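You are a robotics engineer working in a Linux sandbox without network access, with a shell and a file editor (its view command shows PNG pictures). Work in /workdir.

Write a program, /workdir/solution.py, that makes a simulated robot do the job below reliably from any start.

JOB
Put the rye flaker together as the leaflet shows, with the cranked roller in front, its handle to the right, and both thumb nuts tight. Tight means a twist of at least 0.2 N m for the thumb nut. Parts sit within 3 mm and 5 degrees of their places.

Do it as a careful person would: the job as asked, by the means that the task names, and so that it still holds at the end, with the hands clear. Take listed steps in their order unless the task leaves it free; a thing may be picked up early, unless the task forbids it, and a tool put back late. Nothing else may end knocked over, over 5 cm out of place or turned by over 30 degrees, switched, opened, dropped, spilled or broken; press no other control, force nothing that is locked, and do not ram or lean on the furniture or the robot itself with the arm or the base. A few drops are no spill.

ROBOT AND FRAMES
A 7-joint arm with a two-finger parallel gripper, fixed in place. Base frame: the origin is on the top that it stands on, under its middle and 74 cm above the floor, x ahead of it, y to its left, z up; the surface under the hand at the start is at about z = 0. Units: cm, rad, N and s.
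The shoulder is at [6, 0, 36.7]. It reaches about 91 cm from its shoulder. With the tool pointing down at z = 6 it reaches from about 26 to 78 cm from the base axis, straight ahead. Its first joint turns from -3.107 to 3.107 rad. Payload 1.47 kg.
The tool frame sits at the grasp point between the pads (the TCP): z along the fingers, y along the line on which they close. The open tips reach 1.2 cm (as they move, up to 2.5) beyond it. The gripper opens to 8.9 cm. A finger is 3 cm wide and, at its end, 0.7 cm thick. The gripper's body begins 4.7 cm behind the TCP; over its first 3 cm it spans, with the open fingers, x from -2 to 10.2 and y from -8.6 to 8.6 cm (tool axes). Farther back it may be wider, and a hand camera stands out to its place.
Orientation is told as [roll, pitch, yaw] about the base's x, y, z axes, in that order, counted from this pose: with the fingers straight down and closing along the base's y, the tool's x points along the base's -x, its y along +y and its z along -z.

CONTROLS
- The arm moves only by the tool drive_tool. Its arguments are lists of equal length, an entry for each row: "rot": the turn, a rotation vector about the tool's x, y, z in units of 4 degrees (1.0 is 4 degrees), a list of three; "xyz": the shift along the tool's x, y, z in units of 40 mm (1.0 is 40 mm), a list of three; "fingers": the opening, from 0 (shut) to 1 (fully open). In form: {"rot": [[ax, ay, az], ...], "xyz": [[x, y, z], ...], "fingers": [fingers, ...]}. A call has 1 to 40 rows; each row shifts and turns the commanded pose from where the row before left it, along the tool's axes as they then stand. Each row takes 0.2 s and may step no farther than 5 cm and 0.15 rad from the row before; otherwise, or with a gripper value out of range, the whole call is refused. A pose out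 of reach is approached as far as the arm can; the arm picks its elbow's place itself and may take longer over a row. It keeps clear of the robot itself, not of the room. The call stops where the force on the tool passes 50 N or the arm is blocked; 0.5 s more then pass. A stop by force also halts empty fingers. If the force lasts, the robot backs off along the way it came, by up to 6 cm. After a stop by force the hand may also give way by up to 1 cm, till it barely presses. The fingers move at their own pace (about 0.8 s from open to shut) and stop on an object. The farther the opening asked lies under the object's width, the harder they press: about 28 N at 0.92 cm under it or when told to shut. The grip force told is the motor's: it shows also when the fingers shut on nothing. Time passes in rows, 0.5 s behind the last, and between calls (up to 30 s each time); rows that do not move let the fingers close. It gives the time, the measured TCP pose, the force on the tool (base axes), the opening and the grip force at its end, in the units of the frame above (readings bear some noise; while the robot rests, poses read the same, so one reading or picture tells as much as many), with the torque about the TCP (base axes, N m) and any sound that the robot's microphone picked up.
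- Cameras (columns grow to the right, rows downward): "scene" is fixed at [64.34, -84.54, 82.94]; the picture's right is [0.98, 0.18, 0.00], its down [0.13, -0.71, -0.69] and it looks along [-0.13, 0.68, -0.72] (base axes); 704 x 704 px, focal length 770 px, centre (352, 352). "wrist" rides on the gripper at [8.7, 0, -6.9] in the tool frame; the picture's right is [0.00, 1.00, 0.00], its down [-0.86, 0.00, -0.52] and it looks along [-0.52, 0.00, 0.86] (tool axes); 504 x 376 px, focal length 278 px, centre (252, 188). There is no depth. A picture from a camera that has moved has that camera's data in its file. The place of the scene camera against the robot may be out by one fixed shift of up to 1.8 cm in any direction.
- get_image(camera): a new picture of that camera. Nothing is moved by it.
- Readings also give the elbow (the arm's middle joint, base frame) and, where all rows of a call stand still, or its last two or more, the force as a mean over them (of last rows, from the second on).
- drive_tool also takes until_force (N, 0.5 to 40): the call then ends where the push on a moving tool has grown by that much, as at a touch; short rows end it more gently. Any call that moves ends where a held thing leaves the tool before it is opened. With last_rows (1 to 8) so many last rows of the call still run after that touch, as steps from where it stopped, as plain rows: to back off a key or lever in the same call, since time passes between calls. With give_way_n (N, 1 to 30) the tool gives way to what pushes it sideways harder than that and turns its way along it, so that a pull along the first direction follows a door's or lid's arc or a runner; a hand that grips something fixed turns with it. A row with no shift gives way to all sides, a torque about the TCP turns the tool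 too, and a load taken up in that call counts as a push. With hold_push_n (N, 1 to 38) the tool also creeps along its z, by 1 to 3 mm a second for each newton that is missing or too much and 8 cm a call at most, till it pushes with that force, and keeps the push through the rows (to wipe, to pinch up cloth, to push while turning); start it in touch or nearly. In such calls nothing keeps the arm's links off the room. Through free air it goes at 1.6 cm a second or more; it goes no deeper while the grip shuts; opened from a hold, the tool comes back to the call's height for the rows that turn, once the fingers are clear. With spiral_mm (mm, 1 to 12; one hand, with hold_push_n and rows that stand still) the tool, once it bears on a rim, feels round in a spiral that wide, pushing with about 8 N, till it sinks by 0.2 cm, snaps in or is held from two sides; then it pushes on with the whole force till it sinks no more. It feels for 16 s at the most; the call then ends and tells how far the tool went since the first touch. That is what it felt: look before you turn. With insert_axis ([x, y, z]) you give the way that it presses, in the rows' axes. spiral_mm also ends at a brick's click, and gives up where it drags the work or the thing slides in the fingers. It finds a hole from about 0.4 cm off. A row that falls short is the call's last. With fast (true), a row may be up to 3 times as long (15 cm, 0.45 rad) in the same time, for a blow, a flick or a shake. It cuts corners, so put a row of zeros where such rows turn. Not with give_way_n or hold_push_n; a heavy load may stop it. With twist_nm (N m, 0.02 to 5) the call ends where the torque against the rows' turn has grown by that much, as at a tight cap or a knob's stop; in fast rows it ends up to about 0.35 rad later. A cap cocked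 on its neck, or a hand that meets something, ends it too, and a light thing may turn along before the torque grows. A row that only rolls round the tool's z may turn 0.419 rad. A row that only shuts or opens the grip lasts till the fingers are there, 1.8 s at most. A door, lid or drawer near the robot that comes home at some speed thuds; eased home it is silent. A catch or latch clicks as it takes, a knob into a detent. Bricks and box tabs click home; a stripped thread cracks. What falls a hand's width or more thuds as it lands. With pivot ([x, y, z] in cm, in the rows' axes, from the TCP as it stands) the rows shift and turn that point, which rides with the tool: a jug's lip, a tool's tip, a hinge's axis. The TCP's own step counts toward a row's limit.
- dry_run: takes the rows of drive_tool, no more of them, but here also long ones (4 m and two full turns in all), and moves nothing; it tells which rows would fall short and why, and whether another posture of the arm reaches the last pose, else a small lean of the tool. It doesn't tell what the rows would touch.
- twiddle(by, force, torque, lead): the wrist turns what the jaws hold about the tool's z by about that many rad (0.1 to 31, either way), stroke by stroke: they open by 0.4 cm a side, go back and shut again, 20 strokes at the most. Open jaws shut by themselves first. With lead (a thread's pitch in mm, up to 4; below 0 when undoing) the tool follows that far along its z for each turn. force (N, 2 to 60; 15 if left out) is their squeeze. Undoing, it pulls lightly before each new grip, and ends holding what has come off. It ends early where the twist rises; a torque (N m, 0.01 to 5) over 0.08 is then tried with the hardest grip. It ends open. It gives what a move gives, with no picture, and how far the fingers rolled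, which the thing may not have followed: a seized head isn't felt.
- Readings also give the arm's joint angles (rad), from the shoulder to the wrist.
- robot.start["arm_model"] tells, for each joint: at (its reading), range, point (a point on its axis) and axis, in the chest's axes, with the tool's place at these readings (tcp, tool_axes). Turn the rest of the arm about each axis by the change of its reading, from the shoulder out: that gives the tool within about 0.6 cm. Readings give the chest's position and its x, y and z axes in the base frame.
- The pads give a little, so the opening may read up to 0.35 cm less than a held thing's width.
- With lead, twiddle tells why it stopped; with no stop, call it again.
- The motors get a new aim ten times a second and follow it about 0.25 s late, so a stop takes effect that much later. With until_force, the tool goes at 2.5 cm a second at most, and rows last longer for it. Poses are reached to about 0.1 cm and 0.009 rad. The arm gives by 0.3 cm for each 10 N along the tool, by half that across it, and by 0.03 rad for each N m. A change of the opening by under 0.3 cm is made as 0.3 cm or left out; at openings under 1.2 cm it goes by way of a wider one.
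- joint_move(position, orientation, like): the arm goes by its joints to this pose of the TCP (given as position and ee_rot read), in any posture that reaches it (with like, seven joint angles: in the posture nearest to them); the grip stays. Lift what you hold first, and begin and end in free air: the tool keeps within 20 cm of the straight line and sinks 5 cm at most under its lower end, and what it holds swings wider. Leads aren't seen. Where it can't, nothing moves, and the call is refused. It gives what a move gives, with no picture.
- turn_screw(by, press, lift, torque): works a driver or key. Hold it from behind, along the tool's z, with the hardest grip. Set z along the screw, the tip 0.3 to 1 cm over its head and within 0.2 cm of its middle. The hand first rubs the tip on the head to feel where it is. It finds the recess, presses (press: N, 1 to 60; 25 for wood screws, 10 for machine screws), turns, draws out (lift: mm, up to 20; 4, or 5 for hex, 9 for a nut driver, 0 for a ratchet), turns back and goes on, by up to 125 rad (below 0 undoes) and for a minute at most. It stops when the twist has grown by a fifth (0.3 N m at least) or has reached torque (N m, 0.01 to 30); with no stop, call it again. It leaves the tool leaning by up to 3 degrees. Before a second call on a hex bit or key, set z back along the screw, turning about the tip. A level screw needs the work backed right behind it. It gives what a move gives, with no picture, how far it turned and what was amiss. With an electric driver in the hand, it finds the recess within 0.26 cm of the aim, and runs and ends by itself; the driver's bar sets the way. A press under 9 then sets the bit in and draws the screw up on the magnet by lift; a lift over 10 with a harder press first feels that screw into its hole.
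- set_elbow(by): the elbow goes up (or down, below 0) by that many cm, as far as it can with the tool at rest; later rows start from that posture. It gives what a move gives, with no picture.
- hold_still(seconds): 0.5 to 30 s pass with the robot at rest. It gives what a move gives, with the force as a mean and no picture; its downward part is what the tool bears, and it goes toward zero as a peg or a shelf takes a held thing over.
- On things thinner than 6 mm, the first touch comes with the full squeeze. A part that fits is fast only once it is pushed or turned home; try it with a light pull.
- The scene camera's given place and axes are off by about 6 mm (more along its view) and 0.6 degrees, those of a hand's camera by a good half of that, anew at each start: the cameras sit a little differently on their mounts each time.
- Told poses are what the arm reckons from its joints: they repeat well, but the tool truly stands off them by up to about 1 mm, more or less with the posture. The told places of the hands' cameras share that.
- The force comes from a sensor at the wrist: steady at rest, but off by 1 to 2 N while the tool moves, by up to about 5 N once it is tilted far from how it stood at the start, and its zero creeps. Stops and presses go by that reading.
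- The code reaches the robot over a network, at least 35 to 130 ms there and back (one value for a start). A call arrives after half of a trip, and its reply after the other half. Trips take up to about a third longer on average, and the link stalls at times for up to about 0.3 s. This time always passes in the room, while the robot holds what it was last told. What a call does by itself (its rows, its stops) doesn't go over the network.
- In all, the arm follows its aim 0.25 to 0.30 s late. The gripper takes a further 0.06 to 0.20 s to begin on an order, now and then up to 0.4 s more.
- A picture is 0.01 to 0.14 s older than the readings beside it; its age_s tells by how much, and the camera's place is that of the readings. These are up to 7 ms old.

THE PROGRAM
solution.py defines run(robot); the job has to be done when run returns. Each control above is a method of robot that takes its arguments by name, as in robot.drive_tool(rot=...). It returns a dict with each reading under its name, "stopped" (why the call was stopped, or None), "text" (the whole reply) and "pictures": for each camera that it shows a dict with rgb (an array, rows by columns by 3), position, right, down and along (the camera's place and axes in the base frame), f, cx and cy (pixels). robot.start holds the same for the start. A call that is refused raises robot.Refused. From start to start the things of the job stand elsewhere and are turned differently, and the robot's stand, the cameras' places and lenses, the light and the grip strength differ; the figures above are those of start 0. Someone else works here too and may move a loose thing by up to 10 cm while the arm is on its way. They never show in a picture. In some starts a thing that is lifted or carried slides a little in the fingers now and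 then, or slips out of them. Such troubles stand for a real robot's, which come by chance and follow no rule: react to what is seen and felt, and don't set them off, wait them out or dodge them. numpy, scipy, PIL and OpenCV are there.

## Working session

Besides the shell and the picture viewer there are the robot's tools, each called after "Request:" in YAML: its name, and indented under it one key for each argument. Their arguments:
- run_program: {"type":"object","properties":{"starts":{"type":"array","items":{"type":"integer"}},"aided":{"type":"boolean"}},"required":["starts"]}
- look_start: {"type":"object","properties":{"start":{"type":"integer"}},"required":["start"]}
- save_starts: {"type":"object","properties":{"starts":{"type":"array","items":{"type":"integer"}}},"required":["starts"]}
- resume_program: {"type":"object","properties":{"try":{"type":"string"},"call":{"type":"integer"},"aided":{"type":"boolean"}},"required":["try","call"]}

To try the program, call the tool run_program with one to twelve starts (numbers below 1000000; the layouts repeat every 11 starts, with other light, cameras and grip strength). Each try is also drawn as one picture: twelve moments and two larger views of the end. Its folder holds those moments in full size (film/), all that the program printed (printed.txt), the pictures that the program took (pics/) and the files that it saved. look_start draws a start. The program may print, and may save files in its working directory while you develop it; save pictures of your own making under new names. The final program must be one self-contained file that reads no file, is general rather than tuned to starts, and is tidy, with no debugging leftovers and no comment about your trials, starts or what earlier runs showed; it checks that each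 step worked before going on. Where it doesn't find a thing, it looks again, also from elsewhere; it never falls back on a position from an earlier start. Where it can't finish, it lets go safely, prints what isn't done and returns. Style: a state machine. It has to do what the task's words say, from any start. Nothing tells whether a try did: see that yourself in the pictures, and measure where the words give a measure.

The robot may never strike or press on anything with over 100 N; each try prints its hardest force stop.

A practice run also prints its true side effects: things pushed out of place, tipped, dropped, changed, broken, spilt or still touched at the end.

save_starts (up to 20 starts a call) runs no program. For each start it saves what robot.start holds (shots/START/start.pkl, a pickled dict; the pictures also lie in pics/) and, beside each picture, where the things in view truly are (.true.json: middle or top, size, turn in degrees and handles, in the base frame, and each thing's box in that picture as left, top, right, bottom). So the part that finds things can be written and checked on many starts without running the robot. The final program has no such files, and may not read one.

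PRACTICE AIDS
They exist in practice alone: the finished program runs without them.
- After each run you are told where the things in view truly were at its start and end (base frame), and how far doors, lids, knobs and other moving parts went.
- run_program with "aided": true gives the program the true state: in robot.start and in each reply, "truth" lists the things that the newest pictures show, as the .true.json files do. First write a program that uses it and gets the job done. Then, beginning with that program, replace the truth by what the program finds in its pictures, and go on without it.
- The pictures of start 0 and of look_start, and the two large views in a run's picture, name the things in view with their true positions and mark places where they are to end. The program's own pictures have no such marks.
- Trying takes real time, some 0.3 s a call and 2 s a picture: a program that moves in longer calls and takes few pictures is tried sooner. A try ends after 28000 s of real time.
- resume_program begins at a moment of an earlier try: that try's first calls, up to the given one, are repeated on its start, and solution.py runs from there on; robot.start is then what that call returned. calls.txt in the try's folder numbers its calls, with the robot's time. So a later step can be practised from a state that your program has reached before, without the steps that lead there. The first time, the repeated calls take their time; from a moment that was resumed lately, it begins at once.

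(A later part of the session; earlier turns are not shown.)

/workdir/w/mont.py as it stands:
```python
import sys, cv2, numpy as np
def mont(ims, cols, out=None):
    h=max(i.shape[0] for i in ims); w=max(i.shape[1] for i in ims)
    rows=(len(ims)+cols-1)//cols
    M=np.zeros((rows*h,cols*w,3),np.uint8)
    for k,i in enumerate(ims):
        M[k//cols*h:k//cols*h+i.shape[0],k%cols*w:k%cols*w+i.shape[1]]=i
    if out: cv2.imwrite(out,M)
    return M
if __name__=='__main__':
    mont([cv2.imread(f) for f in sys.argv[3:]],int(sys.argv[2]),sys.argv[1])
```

View /workdir/w/a.png

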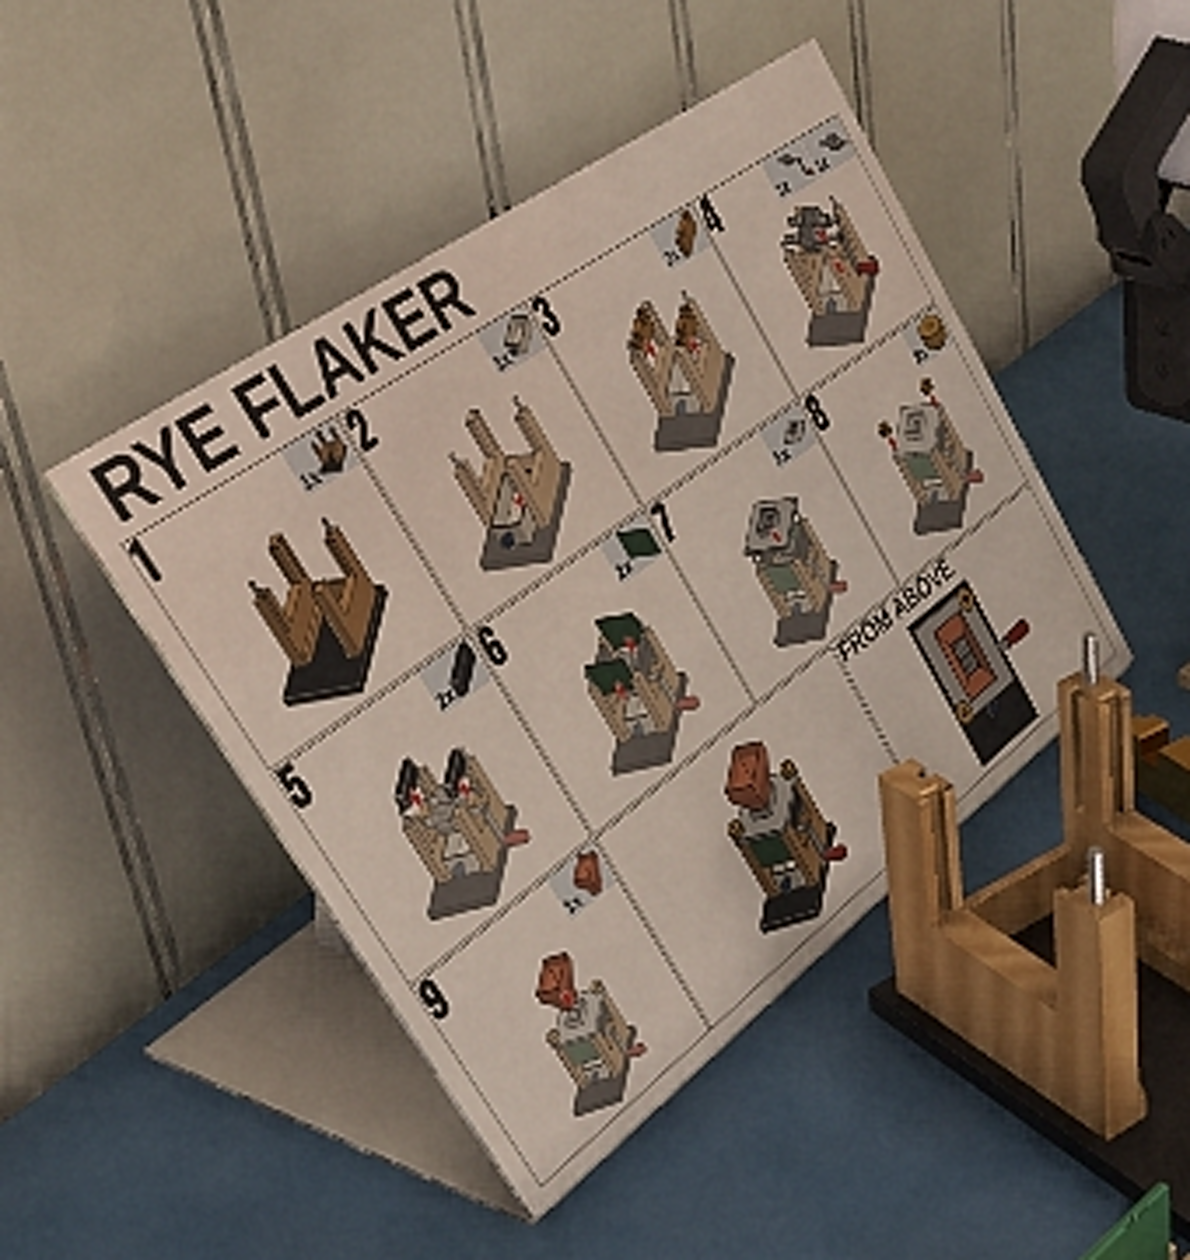

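View /workdir/runs/002_start3/pics/000_scene.png

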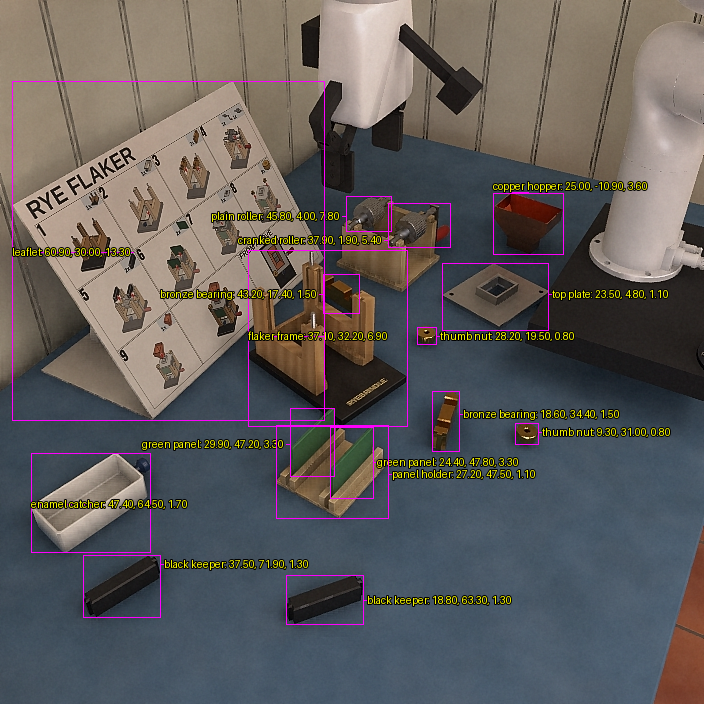

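View /workdir/shots/3/pics/000_wrist.png

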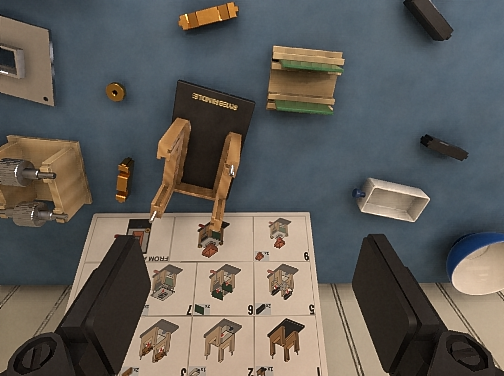

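```bash
cd /workdir; cat > w/xlib.py <<'E'
import numpy as np, pickle, time, os, sys
from scipy.spatial.transform import Rotation as Rot
R0=np.diag([-1.,1.,-1.])
def R_of(e): return Rot.from_euler('xyz',e).as_matrix()@R0
def e_of(R): return Rot.from_matrix(R@R0.T).as_euler('xyz')
def Rz(a): return Rot.from_euler('z',a).as_matrix()
def down(yaw,pitch=0.,roll=0.):
    return Rz(yaw)@Rot.from_euler('y',pitch).as_matrix()@Rot.from_euler('x',roll).as_matrix()@R0
CAM_P=np.array([8.66,0,-6.9]); CAM_A=np.array([-0.517,0,0.856])
class X:
    def __init__(s,robot):
        s.r=robot; s.last=robot.start; s.f=min(1.0,robot.start['width']/8.88); s.shots=[]; s.n=0
        s.truth=robot.start.get('truth')
    @property
    def p(s): return np.array(s.last['position'],float)
    @property
    def R(s): return R_of(s.last['ee_rot'])
    def rows(s,p0,R_0,p1,R_1,step=4.0,rstep=0.14,via=None):
        rv=Rot.from_matrix(R_0.T@R_1).as_rotvec()
        n=int(max(1,np.ceil(np.linalg.norm(p1-p0)/step),np.ceil(np.linalg.norm(rv)/rstep)))
        rot=[];xyz=[];R=R_0
        for i in range(n):
            xyz.append((R.T@(p1-p0)/n/4).tolist()); rot.append((np.degrees(rv)/n/4).tolist())
            R=R@Rot.from_rotvec(rv/n).as_matrix()
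        return rot,xyz
    def call(s,name,**k):
        s.n+=1
        s.last=getattr(s.r,name)(**k); return s.last
    def go(s,p=None,R=None,f=None,step=4.0,rstep=0.14,**k):
        p=s.p if p is None else np.array(p,float); R=s.R if R is None else R
        if f is not None: s.f=f
        rot,xyz=s.rows(s.p,s.R,p,R,step,rstep)
        for i in range(0,len(rot),40):
            o=s.call('drive_tool',rot=rot[i:i+40],xyz=xyz[i:i+40],fingers=[s.f]*len(rot[i:i+40]),**k)
            if o['stopped']: print('STOP',o['stopped']); break
        return o
    def grip(s,w,n=1):
        s.f=float(np.clip(w/8.88,0,1))
        return s.call('drive_tool',rot=[[0,0,0]]*n,xyz=[[0,0,0]]*n,fingers=[s.f]*n)
    def shot(s,tag,cam='wrist'):
        o=s.r.get_image(camera=cam); s.n+=1
        pic=dict(o['pictures'][cam]); pic['tag']=tag; pic['cam']=cam
        pic['tp']=s.p; pic['tR']=s.R; pic['width']=s.last['width']; pic['truth']=o.get('truth'); pic['q']=s.last['joint angles']
        s.shots.append(pic); return pic
    def save(s): pickle.dump(s.shots,open('shots.pkl','wb'))
    def show(s,tag=''):
        o=s.last
        print(s.n,tag,o['time'],o['position'],o['ee_rot'],'F',o['ft_force'],'T',o['ft_torque'],'w',o['width'],o['grasp_force'],'q',o['joint angles'],o['stopped'])
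    def view(s,target,R,dist,off=0.):
        a=Rot.from_euler('y',off).as_matrix()@CAM_A
        return np.array(target)-R@a*dist-R@CAM_P
E
cat > w/e1.py <<'E'
def run(robot):
    x=X(robot)
    print(os.getcwd(), sys.version, os.cpu_count())
    print(robot.start.keys()); print([t['name'] for t in robot.start['truth']])
    o=x.go([30,30,37],down(0)); print(o['text']); print(o.keys(), o['pictures'].keys())
    for row,(sv) in enumerate((22.5,13.5,5)):
        for col,y in enumerate((45,35,25,15)):
            t=np.array([51.3+0.451*sv,y,0.892*sv])
            R=down(0,-0.45 if row<2 else -0.1)
            p=x.view(t,R,19 if row<2 else 22,0.1)
            x.go(p,R); x.show(str(np.round(p,2))); 
            o=x.shot('leaf%d%d'%(row,col))
    x.go(x.p+[-3,0,12])
    x.save()
E
cat w/xlib.py w/e1.py > solution.py; python3 -c "
import sys; sys.path.insert(0,'w')
from xlib import *
for row,(sv) in enumerate((22.5,13.5,5)):
    t=np.array([51.3+0.451*sv,30,0.892*sv]); R=down(0,-0.45 if row<2 else -0.1)
    p=X.view(None,t,R,19 if row<2 else 22,0.1); print(p,p+R@CAM_P,R@CAM_A,(p-[51.3,0,0])@[-.892,0,.451],(p+R@[-5,0,-10]-[51.3,0,0])@[-.892,0,.451])
"
```

```text
[57.44228599 30.         29.53338916] [46.6431519  30.         31.97967264] [ 0.83786165  0.         -0.54590554] 7.840639404642509 12.74640160345314
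[53.38328599 30.         21.50538916] [42.5841519  30.         23.95167264] [ 0.83786165  0.         -0.54590554] 7.8406394046425145 12.746401603453142
[51.48658665 30.         17.29102865] [42.181 30.    23.292] [ 0.59987456  0.         -0.80010969] 7.6318186317477945 8.797207271040001
```

Request:
run_program:
  starts: [3]
  aided: true

```text
start 3: the program ran to its end; ended at 24 s after 26 calls; force stops 0; side effects: none; picture: runs/003_start3/film.png
truly, at the start (base frame, cm): flaker frame middle [37.1, 32.2, 6.9], turned -106.0 degrees; enamel catcher middle [47.4, 64.5, 1.7], turned -14.0 degrees; bronze bearing middle [43.2, 17.4, 1.5], turned 72.0 degrees; black keeper middle [37.5, 71.9, 1.3], turned -21.0 degrees; green panel middle [24.4, 47.8, 3.3], turned -95.0 degrees; bronze bearing middle [18.6, 34.4, 1.5], turned 12.0 degrees; black keeper middle [18.8, 63.3, 1.3], turned 142.0 degrees; green panel middle [29.9, 47.2, 3.3], turned -95.0 degrees; cranked roller middle [37.9, 1.9, 5.4], turned -96.0 degrees; plain roller middle [45.8, 4.0, 7.8], turned -96.0 degrees; top plate middle [23.5, 4.8, 1.1], turned -16.0 degrees; copper hopper middle [25.0, -10.9, 3.6], turned -97.0 degrees; thumb nut middle [9.3, 31.0, 0.8], turned 142.0 degrees; thumb nut middle [28.2, 19.5, 0.8], turned 123.0 degrees; panel holder middle [27.2, 47.5, 1.1], turned -95.0 degrees; leaflet middle [60.9, 30.0, 13.3], turned -90.0 degrees
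truly, at the end (base frame, cm): flaker frame middle [37.1, 32.2, 6.9], turned -106.0 degrees; enamel catcher middle [47.4, 64.5, 1.7], turned -14.0 degrees; bronze bearing middle [43.2, 17.4, 1.5], turned 72.0 degrees; black keeper middle [37.5, 71.9, 1.3], turned -21.0 degrees; green panel middle [24.4, 47.8, 3.3], turned -95.0 degrees; bronze bearing middle [18.6, 34.4, 1.5], turned 12.0 degrees; black keeper middle [18.8, 63.3, 1.3], turned 142.0 degrees; green panel middle [29.9, 47.2, 3.3], turned -95.0 degrees; cranked roller middle [37.9, 1.9, 5.4], turned -96.0 degrees; plain roller middle [45.8, 4.0, 7.8], turned -96.0 degrees; top plate middle [23.5, 4.8, 1.1], turned -16.0 degrees; copper hopper middle [25.0, -10.9, 3.6], turned -97.0 degrees; thumb nut middle [9.3, 31.0, 0.8], turned 142.0 degrees; thumb nut middle [28.2, 19.5, 0.8], turned 123.0 degrees; leaflet middle [60.9, 30.0, 13.3], turned -90.0 degrees; roller rest middle [42.0, 4.4, 4.0], turned -96.0 degrees
: [[1.0, 0.0, 0.0], [0.0, 1.0, 0.0], [0.0, 0.0, 1.0]]
dict_keys(['stopped', 'text', 'time', 'position', 'ee_rot', 'ft_force', 'ft_torque', 'width', 'grasp_force', 'joint angles', 'elbow', "joints allow a turn about the tool's z of", 'chest position', 'chest axes', 'truth', 'pictures']) dict_keys([])
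2 [57.44 45.   29.53] 4.0 [57.42, 44.98, 29.46] [-0.004, -0.448, 0.002] F [-0.1, -0.7, -0.2] T [0.09, -0.02, 0.03] w 8.89 0.0 q [0.871, 0.545, -0.091, 1.513, -0.382, 0.805, -2.115] None
4 [57.44 35.   29.53] 5.5 [57.47, 34.98, 29.58] [0.0, -0.452, 0.0] F [-0.3, -0.3, 0.2] T [0.04, -0.04, 0.02] w 8.89 0.1 q [0.756, 0.318, -0.105, 1.859, -0.405, 0.644, -2.192] None
6 [57.44 25.   29.53] 7.0 [57.32, 25.02, 29.54] [0.0, -0.452, 0.002] F [-0.5, -0.4, 0.1] T [0.05, -0.07, 0.02] w 8.89 0.0 q [0.627, 0.141, -0.134, 2.112, -0.389, 0.52, -2.342] None
8 [57.44 15.   29.53] 8.4 [57.44, 15.01, 29.41] [0.0, -0.452, 0.002] F [-0.3, -0.2, -0.3] T [0.02, -0.06, 0.01] w 8.89 0.0 q [0.496, 0.021, -0.194, 2.279, -0.311, 0.426, -2.583] None
10 [53.38 45.   21.51] 10.8 [53.64, 44.98, 21.56] [-0.003, -0.449, -0.004] F [0.1, -0.4, 0.1] T [0.04, 0.0, 0.01] w 8.89 0.0 q [0.892, 0.564, -0.075, 1.703, -0.508, 0.63, -1.923] None
12 [53.38 35.   21.51] 12.3 [53.24, 34.99, 21.56] [0.0, -0.45, -0.004] F [-0.3, -0.1, 0.1] T [0.0, -0.04, 0.0] w 8.89 0.0 q [0.822, 0.354, -0.145, 2.046, -0.555, 0.454, -1.976] None
14 [53.38 25.   21.51] 13.7 [53.46, 25.04, 21.44] [0.005, -0.447, 0.004] F [0.0, -0.3, -0.3] T [0.03, -0.02, 0.02] w 8.89 0.0 q [0.675, 0.204, -0.182, 2.285, -0.588, 0.307, -2.108] None
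16 [53.38 15.   21.51] 15.1 [53.34, 15.02, 21.51] [0.002, -0.447, 0.004] F [-0.6, -0.4, -0.3] T [0.05, -0.1, 0.03] w 8.89 0.0 q [0.51, 0.086, -0.227, 2.461, -0.553, 0.194, -2.334] None
18 [51.49 45.   17.29] 17.5 [51.82, 45.03, 17.27] [-0.009, -0.103, -0.005] F [0.2, -0.3, -0.1] T [0.06, -0.01, 0.0] w 8.89 0.0 q [0.775, 0.705, 0.033, 1.506, -0.133, 0.871, -2.255] None
20 [51.49 35.   17.29] 19.1 [51.39, 34.88, 17.16] [0.002, -0.1, -0.003] F [0.1, -0.6, 0.0] T [0.08, 0.02, 0.01] w 8.89 0.0 q [0.63, 0.483, 0.045, 1.885, -0.127, 0.698, -2.375] None
22 [51.49 25.   17.29] 20.6 [51.5, 25.06, 17.28] [0.004, -0.099, 0.003] F [0.0, -0.8, 0.2] T [0.1, -0.01, 0.01] w 8.89 0.1 q [0.475, 0.33, 0.042, 2.122, -0.105, 0.602, -2.546] None
24 [51.49 15.   17.29] 22.0 [51.45, 14.97, 17.27] [0.004, -0.101, 0.003] F [-0.3, 0.0, 0.1] T [-0.01, -0.05, 0.01] w 8.89 0.0 q [0.307, 0.218, 0.019, 2.293, -0.063, 0.536, -2.77] None
```

```bash
cd /workdir; ls runs/003_start3 runs/003_start3/* | head -60; head -30 runs/003_start3/printed.txt; cat runs/003_start3/calls.txt | head -5; python3 -c "
import pickle,cv2,sys
sys.path.insert(0,'w')
from mont import mont
import glob
S=pickle.load(open(glob.glob('runs/003_start3/**/shots.pkl',recursive=True)[0],'rb'))
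ims=[cv2.resize(s['rgb'][::-1,::-1,::-1][100:376,80:424],None,fx=2,fy=2,interpolation=cv2.INTER_CUBIC) for s in S]
mont(ims[:4],2,'w/a.png');mont(ims[4:8],2,'w/b.png');mont(ims[8:],2,'w/c.png')
"
```

```text
runs/003_start3/calls.txt
runs/003_start3/film.png
runs/003_start3/printed.txt
runs/003_start3/shots.pkl
runs/003_start3/solution.py

runs/003_start3:
calls.txt
film
film.png
pics
printed.txt
shots.pkl
solution.py

runs/003_start3/film:
00_0s.png
01_0s.png
02_6s.png
03_6s.png
04_11s.png
05_11s.png
06_18s.png
07_18s.png
08_24s.png
09_24s.png
10_24s.png
11_24s.png

runs/003_start3/pics:
000_scene.json
000_scene.png
000_wrist.json
000_wrist.png
003_wrist.json
003_wrist.png
006_wrist.json
006_wrist.png
008_wrist.json
008_wrist.png
010_wrist.json
010_wrist.png
013_wrist.json
013_wrist.png
015_wrist.json
015_wrist.png
017_wrist.json
017_wrist.png
019_wrist.json
019_wrist.png
022_wrist.json
022_wrist.png
024_wrist.json
024_wrist.png
026_wrist.json
026_wrist.png
028_wrist.json
028_wrist.png
/workdir/runs/003_start3 3.13.15 (main, Aug  5 2026, 12:25:43) [GCC 15.3.0] 2
dict_keys(['stopped', 'text', 'time', 'position', 'ee_rot', 'ft_force', 'ft_torque', 'width', 'grasp_force', 'joint angles', 'elbow', 'chest position', 'chest axes', 'truth', 'pictures', 'arm_model'])
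['flaker frame', 'enamel catcher', 'bronze bearing', 'black keeper', 'green panel', 'bronze bearing', 'black keeper', 'green panel', 'cranked roller', 'plain roller', 'top plate', 'copper hopper', 'thumb nut', 'thumb nut', 'panel holder', 'leaflet']
time: 1.4
position: [29.98, 29.97, 37.01]
ee_rot: [0.002, -0.002, 0.0]
ft_force: [0.3, 0.3, 0.1]
ft_torque: [-0.05, 0.05, 0.0]
width: 8.89
grasp_force: 0.0
joint angles: [0.894, -0.316, 0.002, 2.238, 0.002, 1.216, -2.248]
elbow: [3.39, -3.21, 66.21]
joints allow a turn about the tool's z of: [5.585, -0.873]
chest position: [-0.0, -0.01, 36.7]
chest axes: [[1.0, 0.0, 0.0], [0.0, 1.0, 0.0], [0.0, 0.0, 1.0]]
dict_keys(['stopped', 'text', 'time', 'position', 'ee_rot', 'ft_force', 'ft_torque', 'width', 'grasp_force', 'joint angles', 'elbow', "joints allow a turn about the tool's z of", 'chest position', 'chest axes', 'truth', 'pictures']) dict_keys([])
2 [57.44 45.   29.53] 4.0 [57.42, 44.98, 29.46] [-0.004, -0.448, 0.002] F [-0.1, -0.7, -0.2] T [0.09, -0.02, 0.03] w 8.89 0.0 q [0.871, 0.545, -0.091, 1.513, -0.382, 0.805, -2.115] None
4 [57.44 35.   29.53] 5.5 [57.47, 34.98, 29.58] [0.0, -0.452, 0.0] F [-0.3, -0.3, 0.2] T [0.04, -0.04, 0.02] w 8.89 0.1 q [0.756, 0.318, -0.105, 1.859, -0.405, 0.644, -2.192] None
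6 [57.44 25.   29.53] 7.0 [57.32, 25.02, 29.54] [0.0, -0.452, 0.002] F [-0.5, -0.4, 0.1] T [0.05, -0.07, 0.02] w 8.89 0.0 q [0.627, 0.141, -0.134, 2.112, -0.389, 0.52, -2.342] None
8 [57.44 15.   29.53] 8.4 [57.44, 15.01, 29.41] [0.0, -0.452, 0.002] F [-0.3, -0.2, -0.3] T [0.02, -0.06, 0.01] w 8.89 0.0 q [0.496, 0.021, -0.194, 2.279, -0.311, 0.426, -2.583] None
10 [53.38 45.   21.51] 10.8 [53.64, 44.98, 21.56] [-0.003, -0.449, -0.004] F [0.1, -0.4, 0.1] T [0.04, 0.0, 0.01] w 8.89 0.0 q [0.892, 0.564, -0.075, 1.703, -0.508, 0.63, -1.923] None
12 [53.38 35.   21.51] 12.3 [53.24, 34.99, 21.56] [0.0, -0.45, -0.004] F [-0.3, -0.1, 0.1] T [0.0, -0.04, 0.0] w 8.89 0.0 q [0.822, 0.354, -0.145, 2.046, -0.555, 0.454, -1.976] None
14 [53.38 25.   21.51] 13.7 [53.46, 25.04, 21.44] [0.005, -0.447, 0.004] F [0.0, -0.3, -0.3] T [0.03, -0.02, 0.02] w 8.89 0.0 q [0.675, 0.204, -0.182, 2.285, -0.588, 0.307, -2.108] None
16 [53.38 15.   21.51] 15.1 [53.34, 15.02, 21.51] [0.002, -0.447, 0.004] F [-0.6, -0.4, -0.3] T [0.05, -0.1, 0.03] w 8.89 0.0 q [0.51, 0.086, -0.227, 2.461, -0.553, 0.194, -2.334] None
18 [51.49 45.   17.29] 17.5 [51.82, 45.03, 17.27] [-0.009, -0.103, -0.005] F [0.2, -0.3, -0.1] T [0.06, -0.01, 0.0] w 8.89 0.0 q [0.775, 0.705, 0.033, 1.506, -0.133, 0.871, -2.255] None
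20 [51.49 35.   17.29] 19.1 [51.39, 34.88, 17.16] [0.002, -0.1, -0.003] F [0.1, -0.6, 0.0] T [0.08, 0.02, 0.01] w 8.89 0.0 q [0.63, 0.483, 0.045, 1.885, -0.127, 0.698, -2.375] None
22 [51.49 25.   17.29] 20.6 [51.5, 25.06, 17.28] [0.004, -0.099, 0.003] F [0.0, -0.8, 0.2] T [0.1, -0.01, 0.01] w 8.89 0.1 q [0.475, 0.33, 0.042, 2.122, -0.105, 0.602, -2.546] None
24 [51.49 15.   17.29] 22.0 [51.45, 14.97, 17.27] [0.004, -0.101, 0.003] F [-0.3, 0.0, 0.1] T [-0.01, -0.05, 0.01] w 8.89 0.0 q [0.307, 0.218, 0.019, 2.293, -0.063, 0.536, -2.77] None
1 1.4 s drive_tool
2 4.0 s drive_tool
3 4.1 s get_image
4 5.5 s drive_tool
5 5.7 s get_image
```

View /workdir/w/a.png

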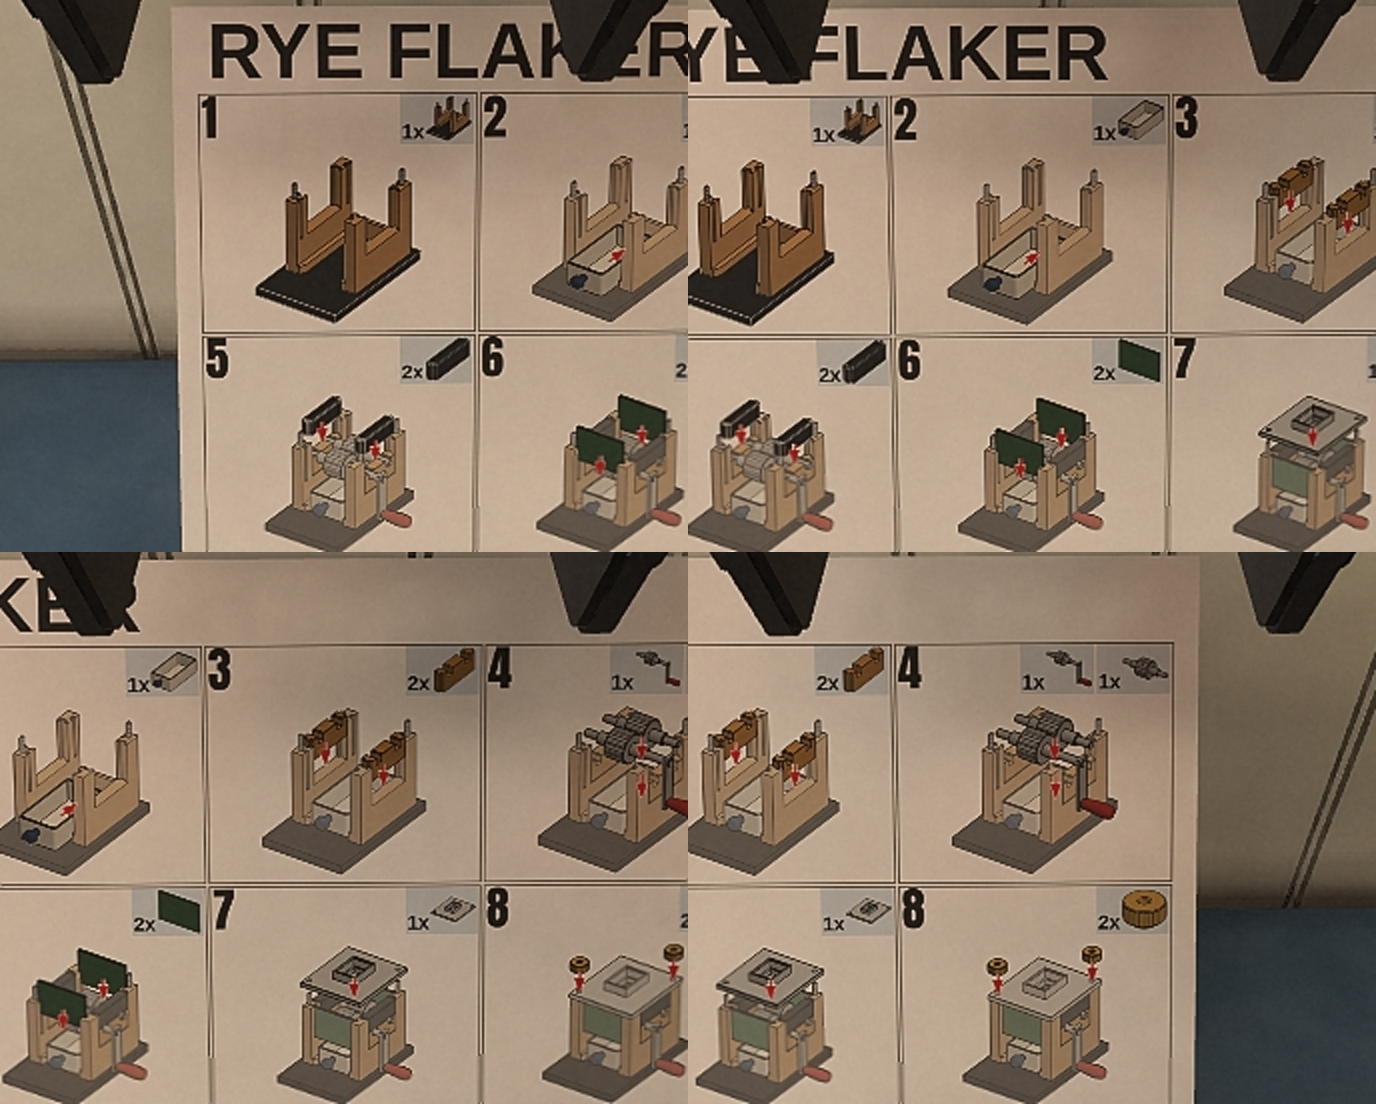

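View /workdir/w/c.png

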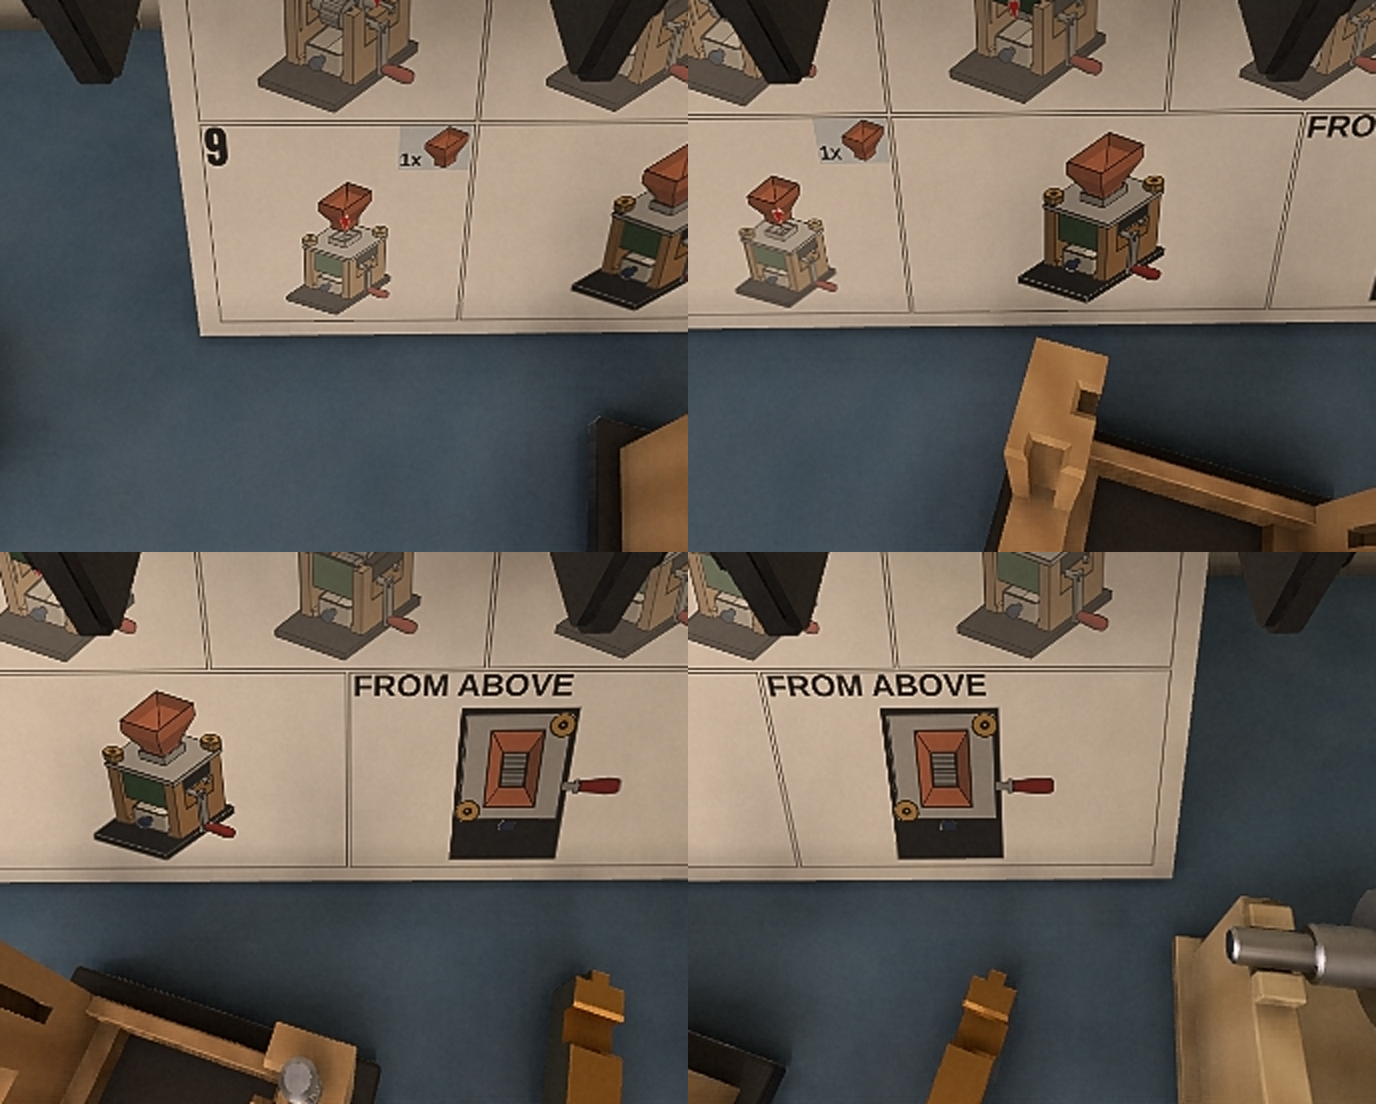

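```bash
cd /workdir; cat >> w/xlib.py <<'E'
def find(x,name,i=0): return [t for t in x.truth if t['name']==name][i]
def turn_to(x,p,yaw,pitch,zsafe):
    """yaw by the way that keeps joint 7 in range"""
    cur=x.last['ee_rot'][2]; q=x.last['joint angles']
    az0=np.arctan2(x.p[1],x.p[0]-6); az1=np.arctan2(p[1],p[0]-6)
    d=(yaw-cur+np.pi)%(2*np.pi)-np.pi
    best=min((d-2*np.pi,d,d+2*np.pi),key=lambda d:abs(q[6]-d+az1-az0))
    if abs(best)>1.7:
        n=int(np.ceil(abs(best)/1.6)); p0=x.p.copy(); p0[2]=zsafe; p1=np.array([p[0],p[1],zsafe])
        x.go(p0,down(cur))
        for i in range(1,n+1): x.go(p0+(p1-p0)*i/n,down(cur+best*i/n))
    x.go(p,down(yaw,pitch))
E
cat > w/e2.py <<'E'
def run(robot):
    x=X(robot)
    def views(name,i,zt,specs,zs):
        t=find(x,name,i); c=np.array(t['centre']); yw=np.radians(t['yaw'])
        x.go([x.p[0],x.p[1],max(x.p[2],zs)])
        first=True
        for k,(dy,pitch,dist) in enumerate(specs):
            yaw=yw+np.radians(dy); R=down(yaw,pitch)
            p=x.view([c[0],c[1],zt],R,dist,0.12)
            if first: turn_to(x,[p[0],p[1],max(zs,p[2])],yaw,0,zs); first=False
            turn_to(x,p,yaw,pitch,max(p[2],x.p[2]))
            x.r.hold_still(seconds=0.5); x.last=x.r.drive_tool(rot=[[0,0,0]],xyz=[[0,0,0]],fingers=[x.f])
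            x.show(name+str(np.round(p,1))); x.shot('%s%d_%d'%(name.split()[-1],i,k))
        x.save()
    views('flaker frame',0,10,[(d,0,20) for d in range(0,360,45)]+[(d,-0.35,25) for d in (90,180,270,0)]+[(d,0.35,17) for d in (0,90,180,270)],25)
    views('bronze bearing',1,2,[(d,0,14) for d in (0,45,90,180,270)]+[(0,-0.5,17),(90,-0.5,19),(90,0.35,13)],25)
    views('enamel catcher',0,2,[(d,0,16) for d in (0,45,90,180,270)]+[(0,-0.5,19),(90,-0.5,22),(90,0.35,16)],20)
    views('green panel',0,3,[(d,0,18) for d in (0,45,90,180,270)]+[(90,-0.5,22),(0,-0.5,22),(0,0.35,16)],20)
    views('top plate',0,1,[(d,0,16) for d in (0,45,90,180,270)]+[(180,-0.5,19),(270,-0.5,19),(180,0.35,16)],25)
    views('thumb nut',0,1,[(d,0,13.5) for d in (135,180)]+[(180,-0.5,18),(180,0.35,13)],20)
    x.go([x.p[0],x.p[1],30],down(0))
    x.go([55,-45,35],down(0))
    for yaw in (0,0.4,1.97):
        for w in (8.88,3,0):
            x.go(None,down(yaw)); x.grip(w); x.show('grip'); x.shot('grip','scene'); x.shot('gripw')
    x.save()
E
cat w/xlib.py w/e2.py > solution.py
```

```text
(no output)
```

Request:
run_program:
  starts: [9]
  aided: true

```text
start 9: the program ran to its end; ended at 352 s after 310 calls; force stops 0; side effects: none; picture: runs/004_start9/film.png
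truly, at the start (base frame, cm): flaker frame middle [37.6, -21.7, 6.9], turned -51.0 degrees; enamel catcher middle [38.2, 18.5, 1.7], turned -133.0 degrees; bronze bearing middle [29.1, -7.9, 1.5], turned 27.0 degrees; black keeper middle [22.3, 10.6, 1.3], turned 50.0 degrees; green panel middle [48.0, 4.9, 3.3], turned -22.0 degrees; bronze bearing middle [51.6, 22.8, 1.5], turned 13.0 degrees; black keeper middle [41.9, -4.5, 1.3], turned -155.0 degrees; green panel middle [50.1, 10.0, 3.3], turned -22.0 degrees; cranked roller middle [73.1, -21.3, 5.4], turned -57.0 degrees; plain roller middle [77.9, -14.6, 7.8], turned -57.0 degrees; top plate middle [56.5, -43.1, 1.1], turned 132.0 degrees; copper hopper middle [73.1, -47.3, 3.6], turned -15.0 degrees; thumb nut middle [61.7, -33.6, 0.8], turned 161.0 degrees; thumb nut middle [50.0, -26.7, 0.8], turned -28.0 degrees; panel holder middle [49.0, 7.5, 1.1], turned -22.0 degrees
truly, at the end (base frame, cm): flaker frame middle [37.6, -21.7, 6.9], turned -51.0 degrees; enamel catcher middle [38.2, 18.5, 1.7], turned -133.0 degrees; bronze bearing middle [29.1, -7.9, 1.5], turned 27.0 degrees; black keeper middle [22.3, 10.6, 1.3], turned 50.0 degrees; bronze bearing middle [51.6, 22.8, 1.5], turned 13.0 degrees; green panel middle [50.1, 10.0, 3.3], turned -22.0 degrees; cranked roller middle [73.1, -21.3, 5.4], turned -57.0 degrees; plain roller middle [77.9, -14.6, 7.8], turned -57.0 degrees; top plate middle [56.5, -43.1, 1.1], turned 132.0 degrees; copper hopper middle [73.1, -47.3, 3.6], turned -15.0 degrees; thumb nut middle [61.7, -33.6, 0.8], turned 161.0 degrees; thumb nut middle [50.0, -26.7, 0.8], turned -28.0 degrees; roller rest middle [74.6, -16.7, 4.0], turned -57.0 degrees; leaflet middle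 [82.8, 1.9, 13.3], turned -46.0 degrees; panel holder middle [49.0, 7.5, 1.1], turned -22.0 degrees
.39, -43.55, 10.51] [0.004, -0.496, 0.136] F [-0.5, 0.0, 0.8] T [0.01, -0.02, -0.01] w 8.88 0.1 q [-1.091, 1.607, 1.585, 0.447, 1.911, -1.203, -0.855] None
161 thumb nut[ 63.1 -36.4   6.4] 315.9 [55.29, -41.81, 17.03] [0.061, -0.401, -0.152] F [-0.3, 0.4, 0.7] T [-0.04, -0.03, -0.03] w 8.88 0.1 q [-1.012, 1.508, 1.681, 0.487, 1.71, -1.328, -0.4] None
163 thumb nut[ 64.6 -34.6   6.4] 318.8 [55.38, -41.64, 16.82] [0.058, -0.393, -0.15] F [-0.2, 0.8, 0.4] T [-0.09, -0.03, -0.06] w 8.88 0.0 q [-1.007, 1.508, 1.674, 0.492, 1.707, -1.328, -0.391] None
165 thumb nut[ 58.4 -32.5  10. ] 322.4 [58.5, -32.43, 10.06] [0.003, -0.496, -0.341] F [-0.5, 0.7, 0.3] T [-0.07, -0.07, -0.04] w 8.88 0.1 q [-1.3, 1.655, 1.602, 1.539, 1.206, -1.185, 0.628] None
167 thumb nut[ 66.3 -35.2   4.5] 326.1 [60.51, -33.1, 8.36] [-0.002, -0.258, -0.335] F [0.4, 0.4, 0.1] T [-0.06, 0.04, -0.03] w 8.88 0.0 q [-0.796, 1.62, 1.6, 0.564, 1.491, -1.29, 0.108] None
172 grip 329.8 [60.06, -33.12, 10.06] [-0.007, -0.239, -0.298] F [0.3, 0.2, 0.0] T [-0.01, 0.01, -0.02] w 8.88 0.1 q [-0.733, 1.587, 1.578, 0.424, 1.553, -1.321, -0.007] None
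176 grip 332.3 [59.93, -33.05, 10.05] [-0.005, -0.234, -0.298] F [0.1, 0.3, 0.2] T [-0.03, 0.01, -0.02] w 2.95 0.1 q [-0.733, 1.587, 1.578, 0.424, 1.555, -1.326, -0.01] None
180 grip 334.9 [59.88, -32.96, 9.92] [-0.005, -0.232, -0.29] F [0.0, 0.3, 0.3] T [-0.02, -0.01, -0.02] w 0.0 23.2 q [-0.716, 1.588, 1.581, 0.387, 1.559, -1.326, -0.038] None
184 grip 337.8 [59.78, -32.89, 9.92] [-0.005, -0.231, -0.281] F [-0.1, 0.2, 0.2] T [0.0, -0.03, -0.01] w 8.88 0.0 q [-0.684, 1.588, 1.587, 0.321, 1.564, -1.328, -0.082] None
188 grip 340.8 [59.71, -32.85, 9.94] [-0.012, -0.223, -0.271] F [-0.3, 0.3, 0.3] T [-0.03, -0.05, -0.01] w 3.0 0.0 q [-0.698, 1.588, 1.581, 0.358, 1.559, -1.333, -0.068] None
192 grip 343.3 [59.65, -32.76, 9.9] [-0.005, -0.22, -0.255] F [0.1, -0.1, 0.1] T [0.04, 0.0, 0.0] w 0.0 22.7 q [-0.726, 1.59, 1.581, 0.408, 1.562, -1.339, -0.063] None
196 grip 346.6 [59.37, -32.56, 9.86] [-0.039, -0.209, -0.003] F [-0.3, 0.2, 0.3] T [-0.01, -0.05, -0.01] w 8.88 0.0 q [-0.75, 1.59, 1.583, 0.442, 1.578, -1.346, -0.304] None
200 grip 349.1 [59.19, -32.48, 9.88] [-0.042, -0.206, 0.062] F [-0.2, -0.4, 0.3] T [0.08, -0.04, 0.0] w 3.0 0.0 q [-0.724, 1.592, 1.592, 0.379, 1.587, -1.353, -0.407] None
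204 grip 352.1 [59.01, -32.37, 9.84] [-0.052, -0.199, 0.131] F [-0.2, 0.1, 0.1] T [0.01, -0.06, -0.01] w 0.0 21.8 q [-0.803, 1.592, 1.578, 0.545, 1.581, -1.354, -0.387] None
```

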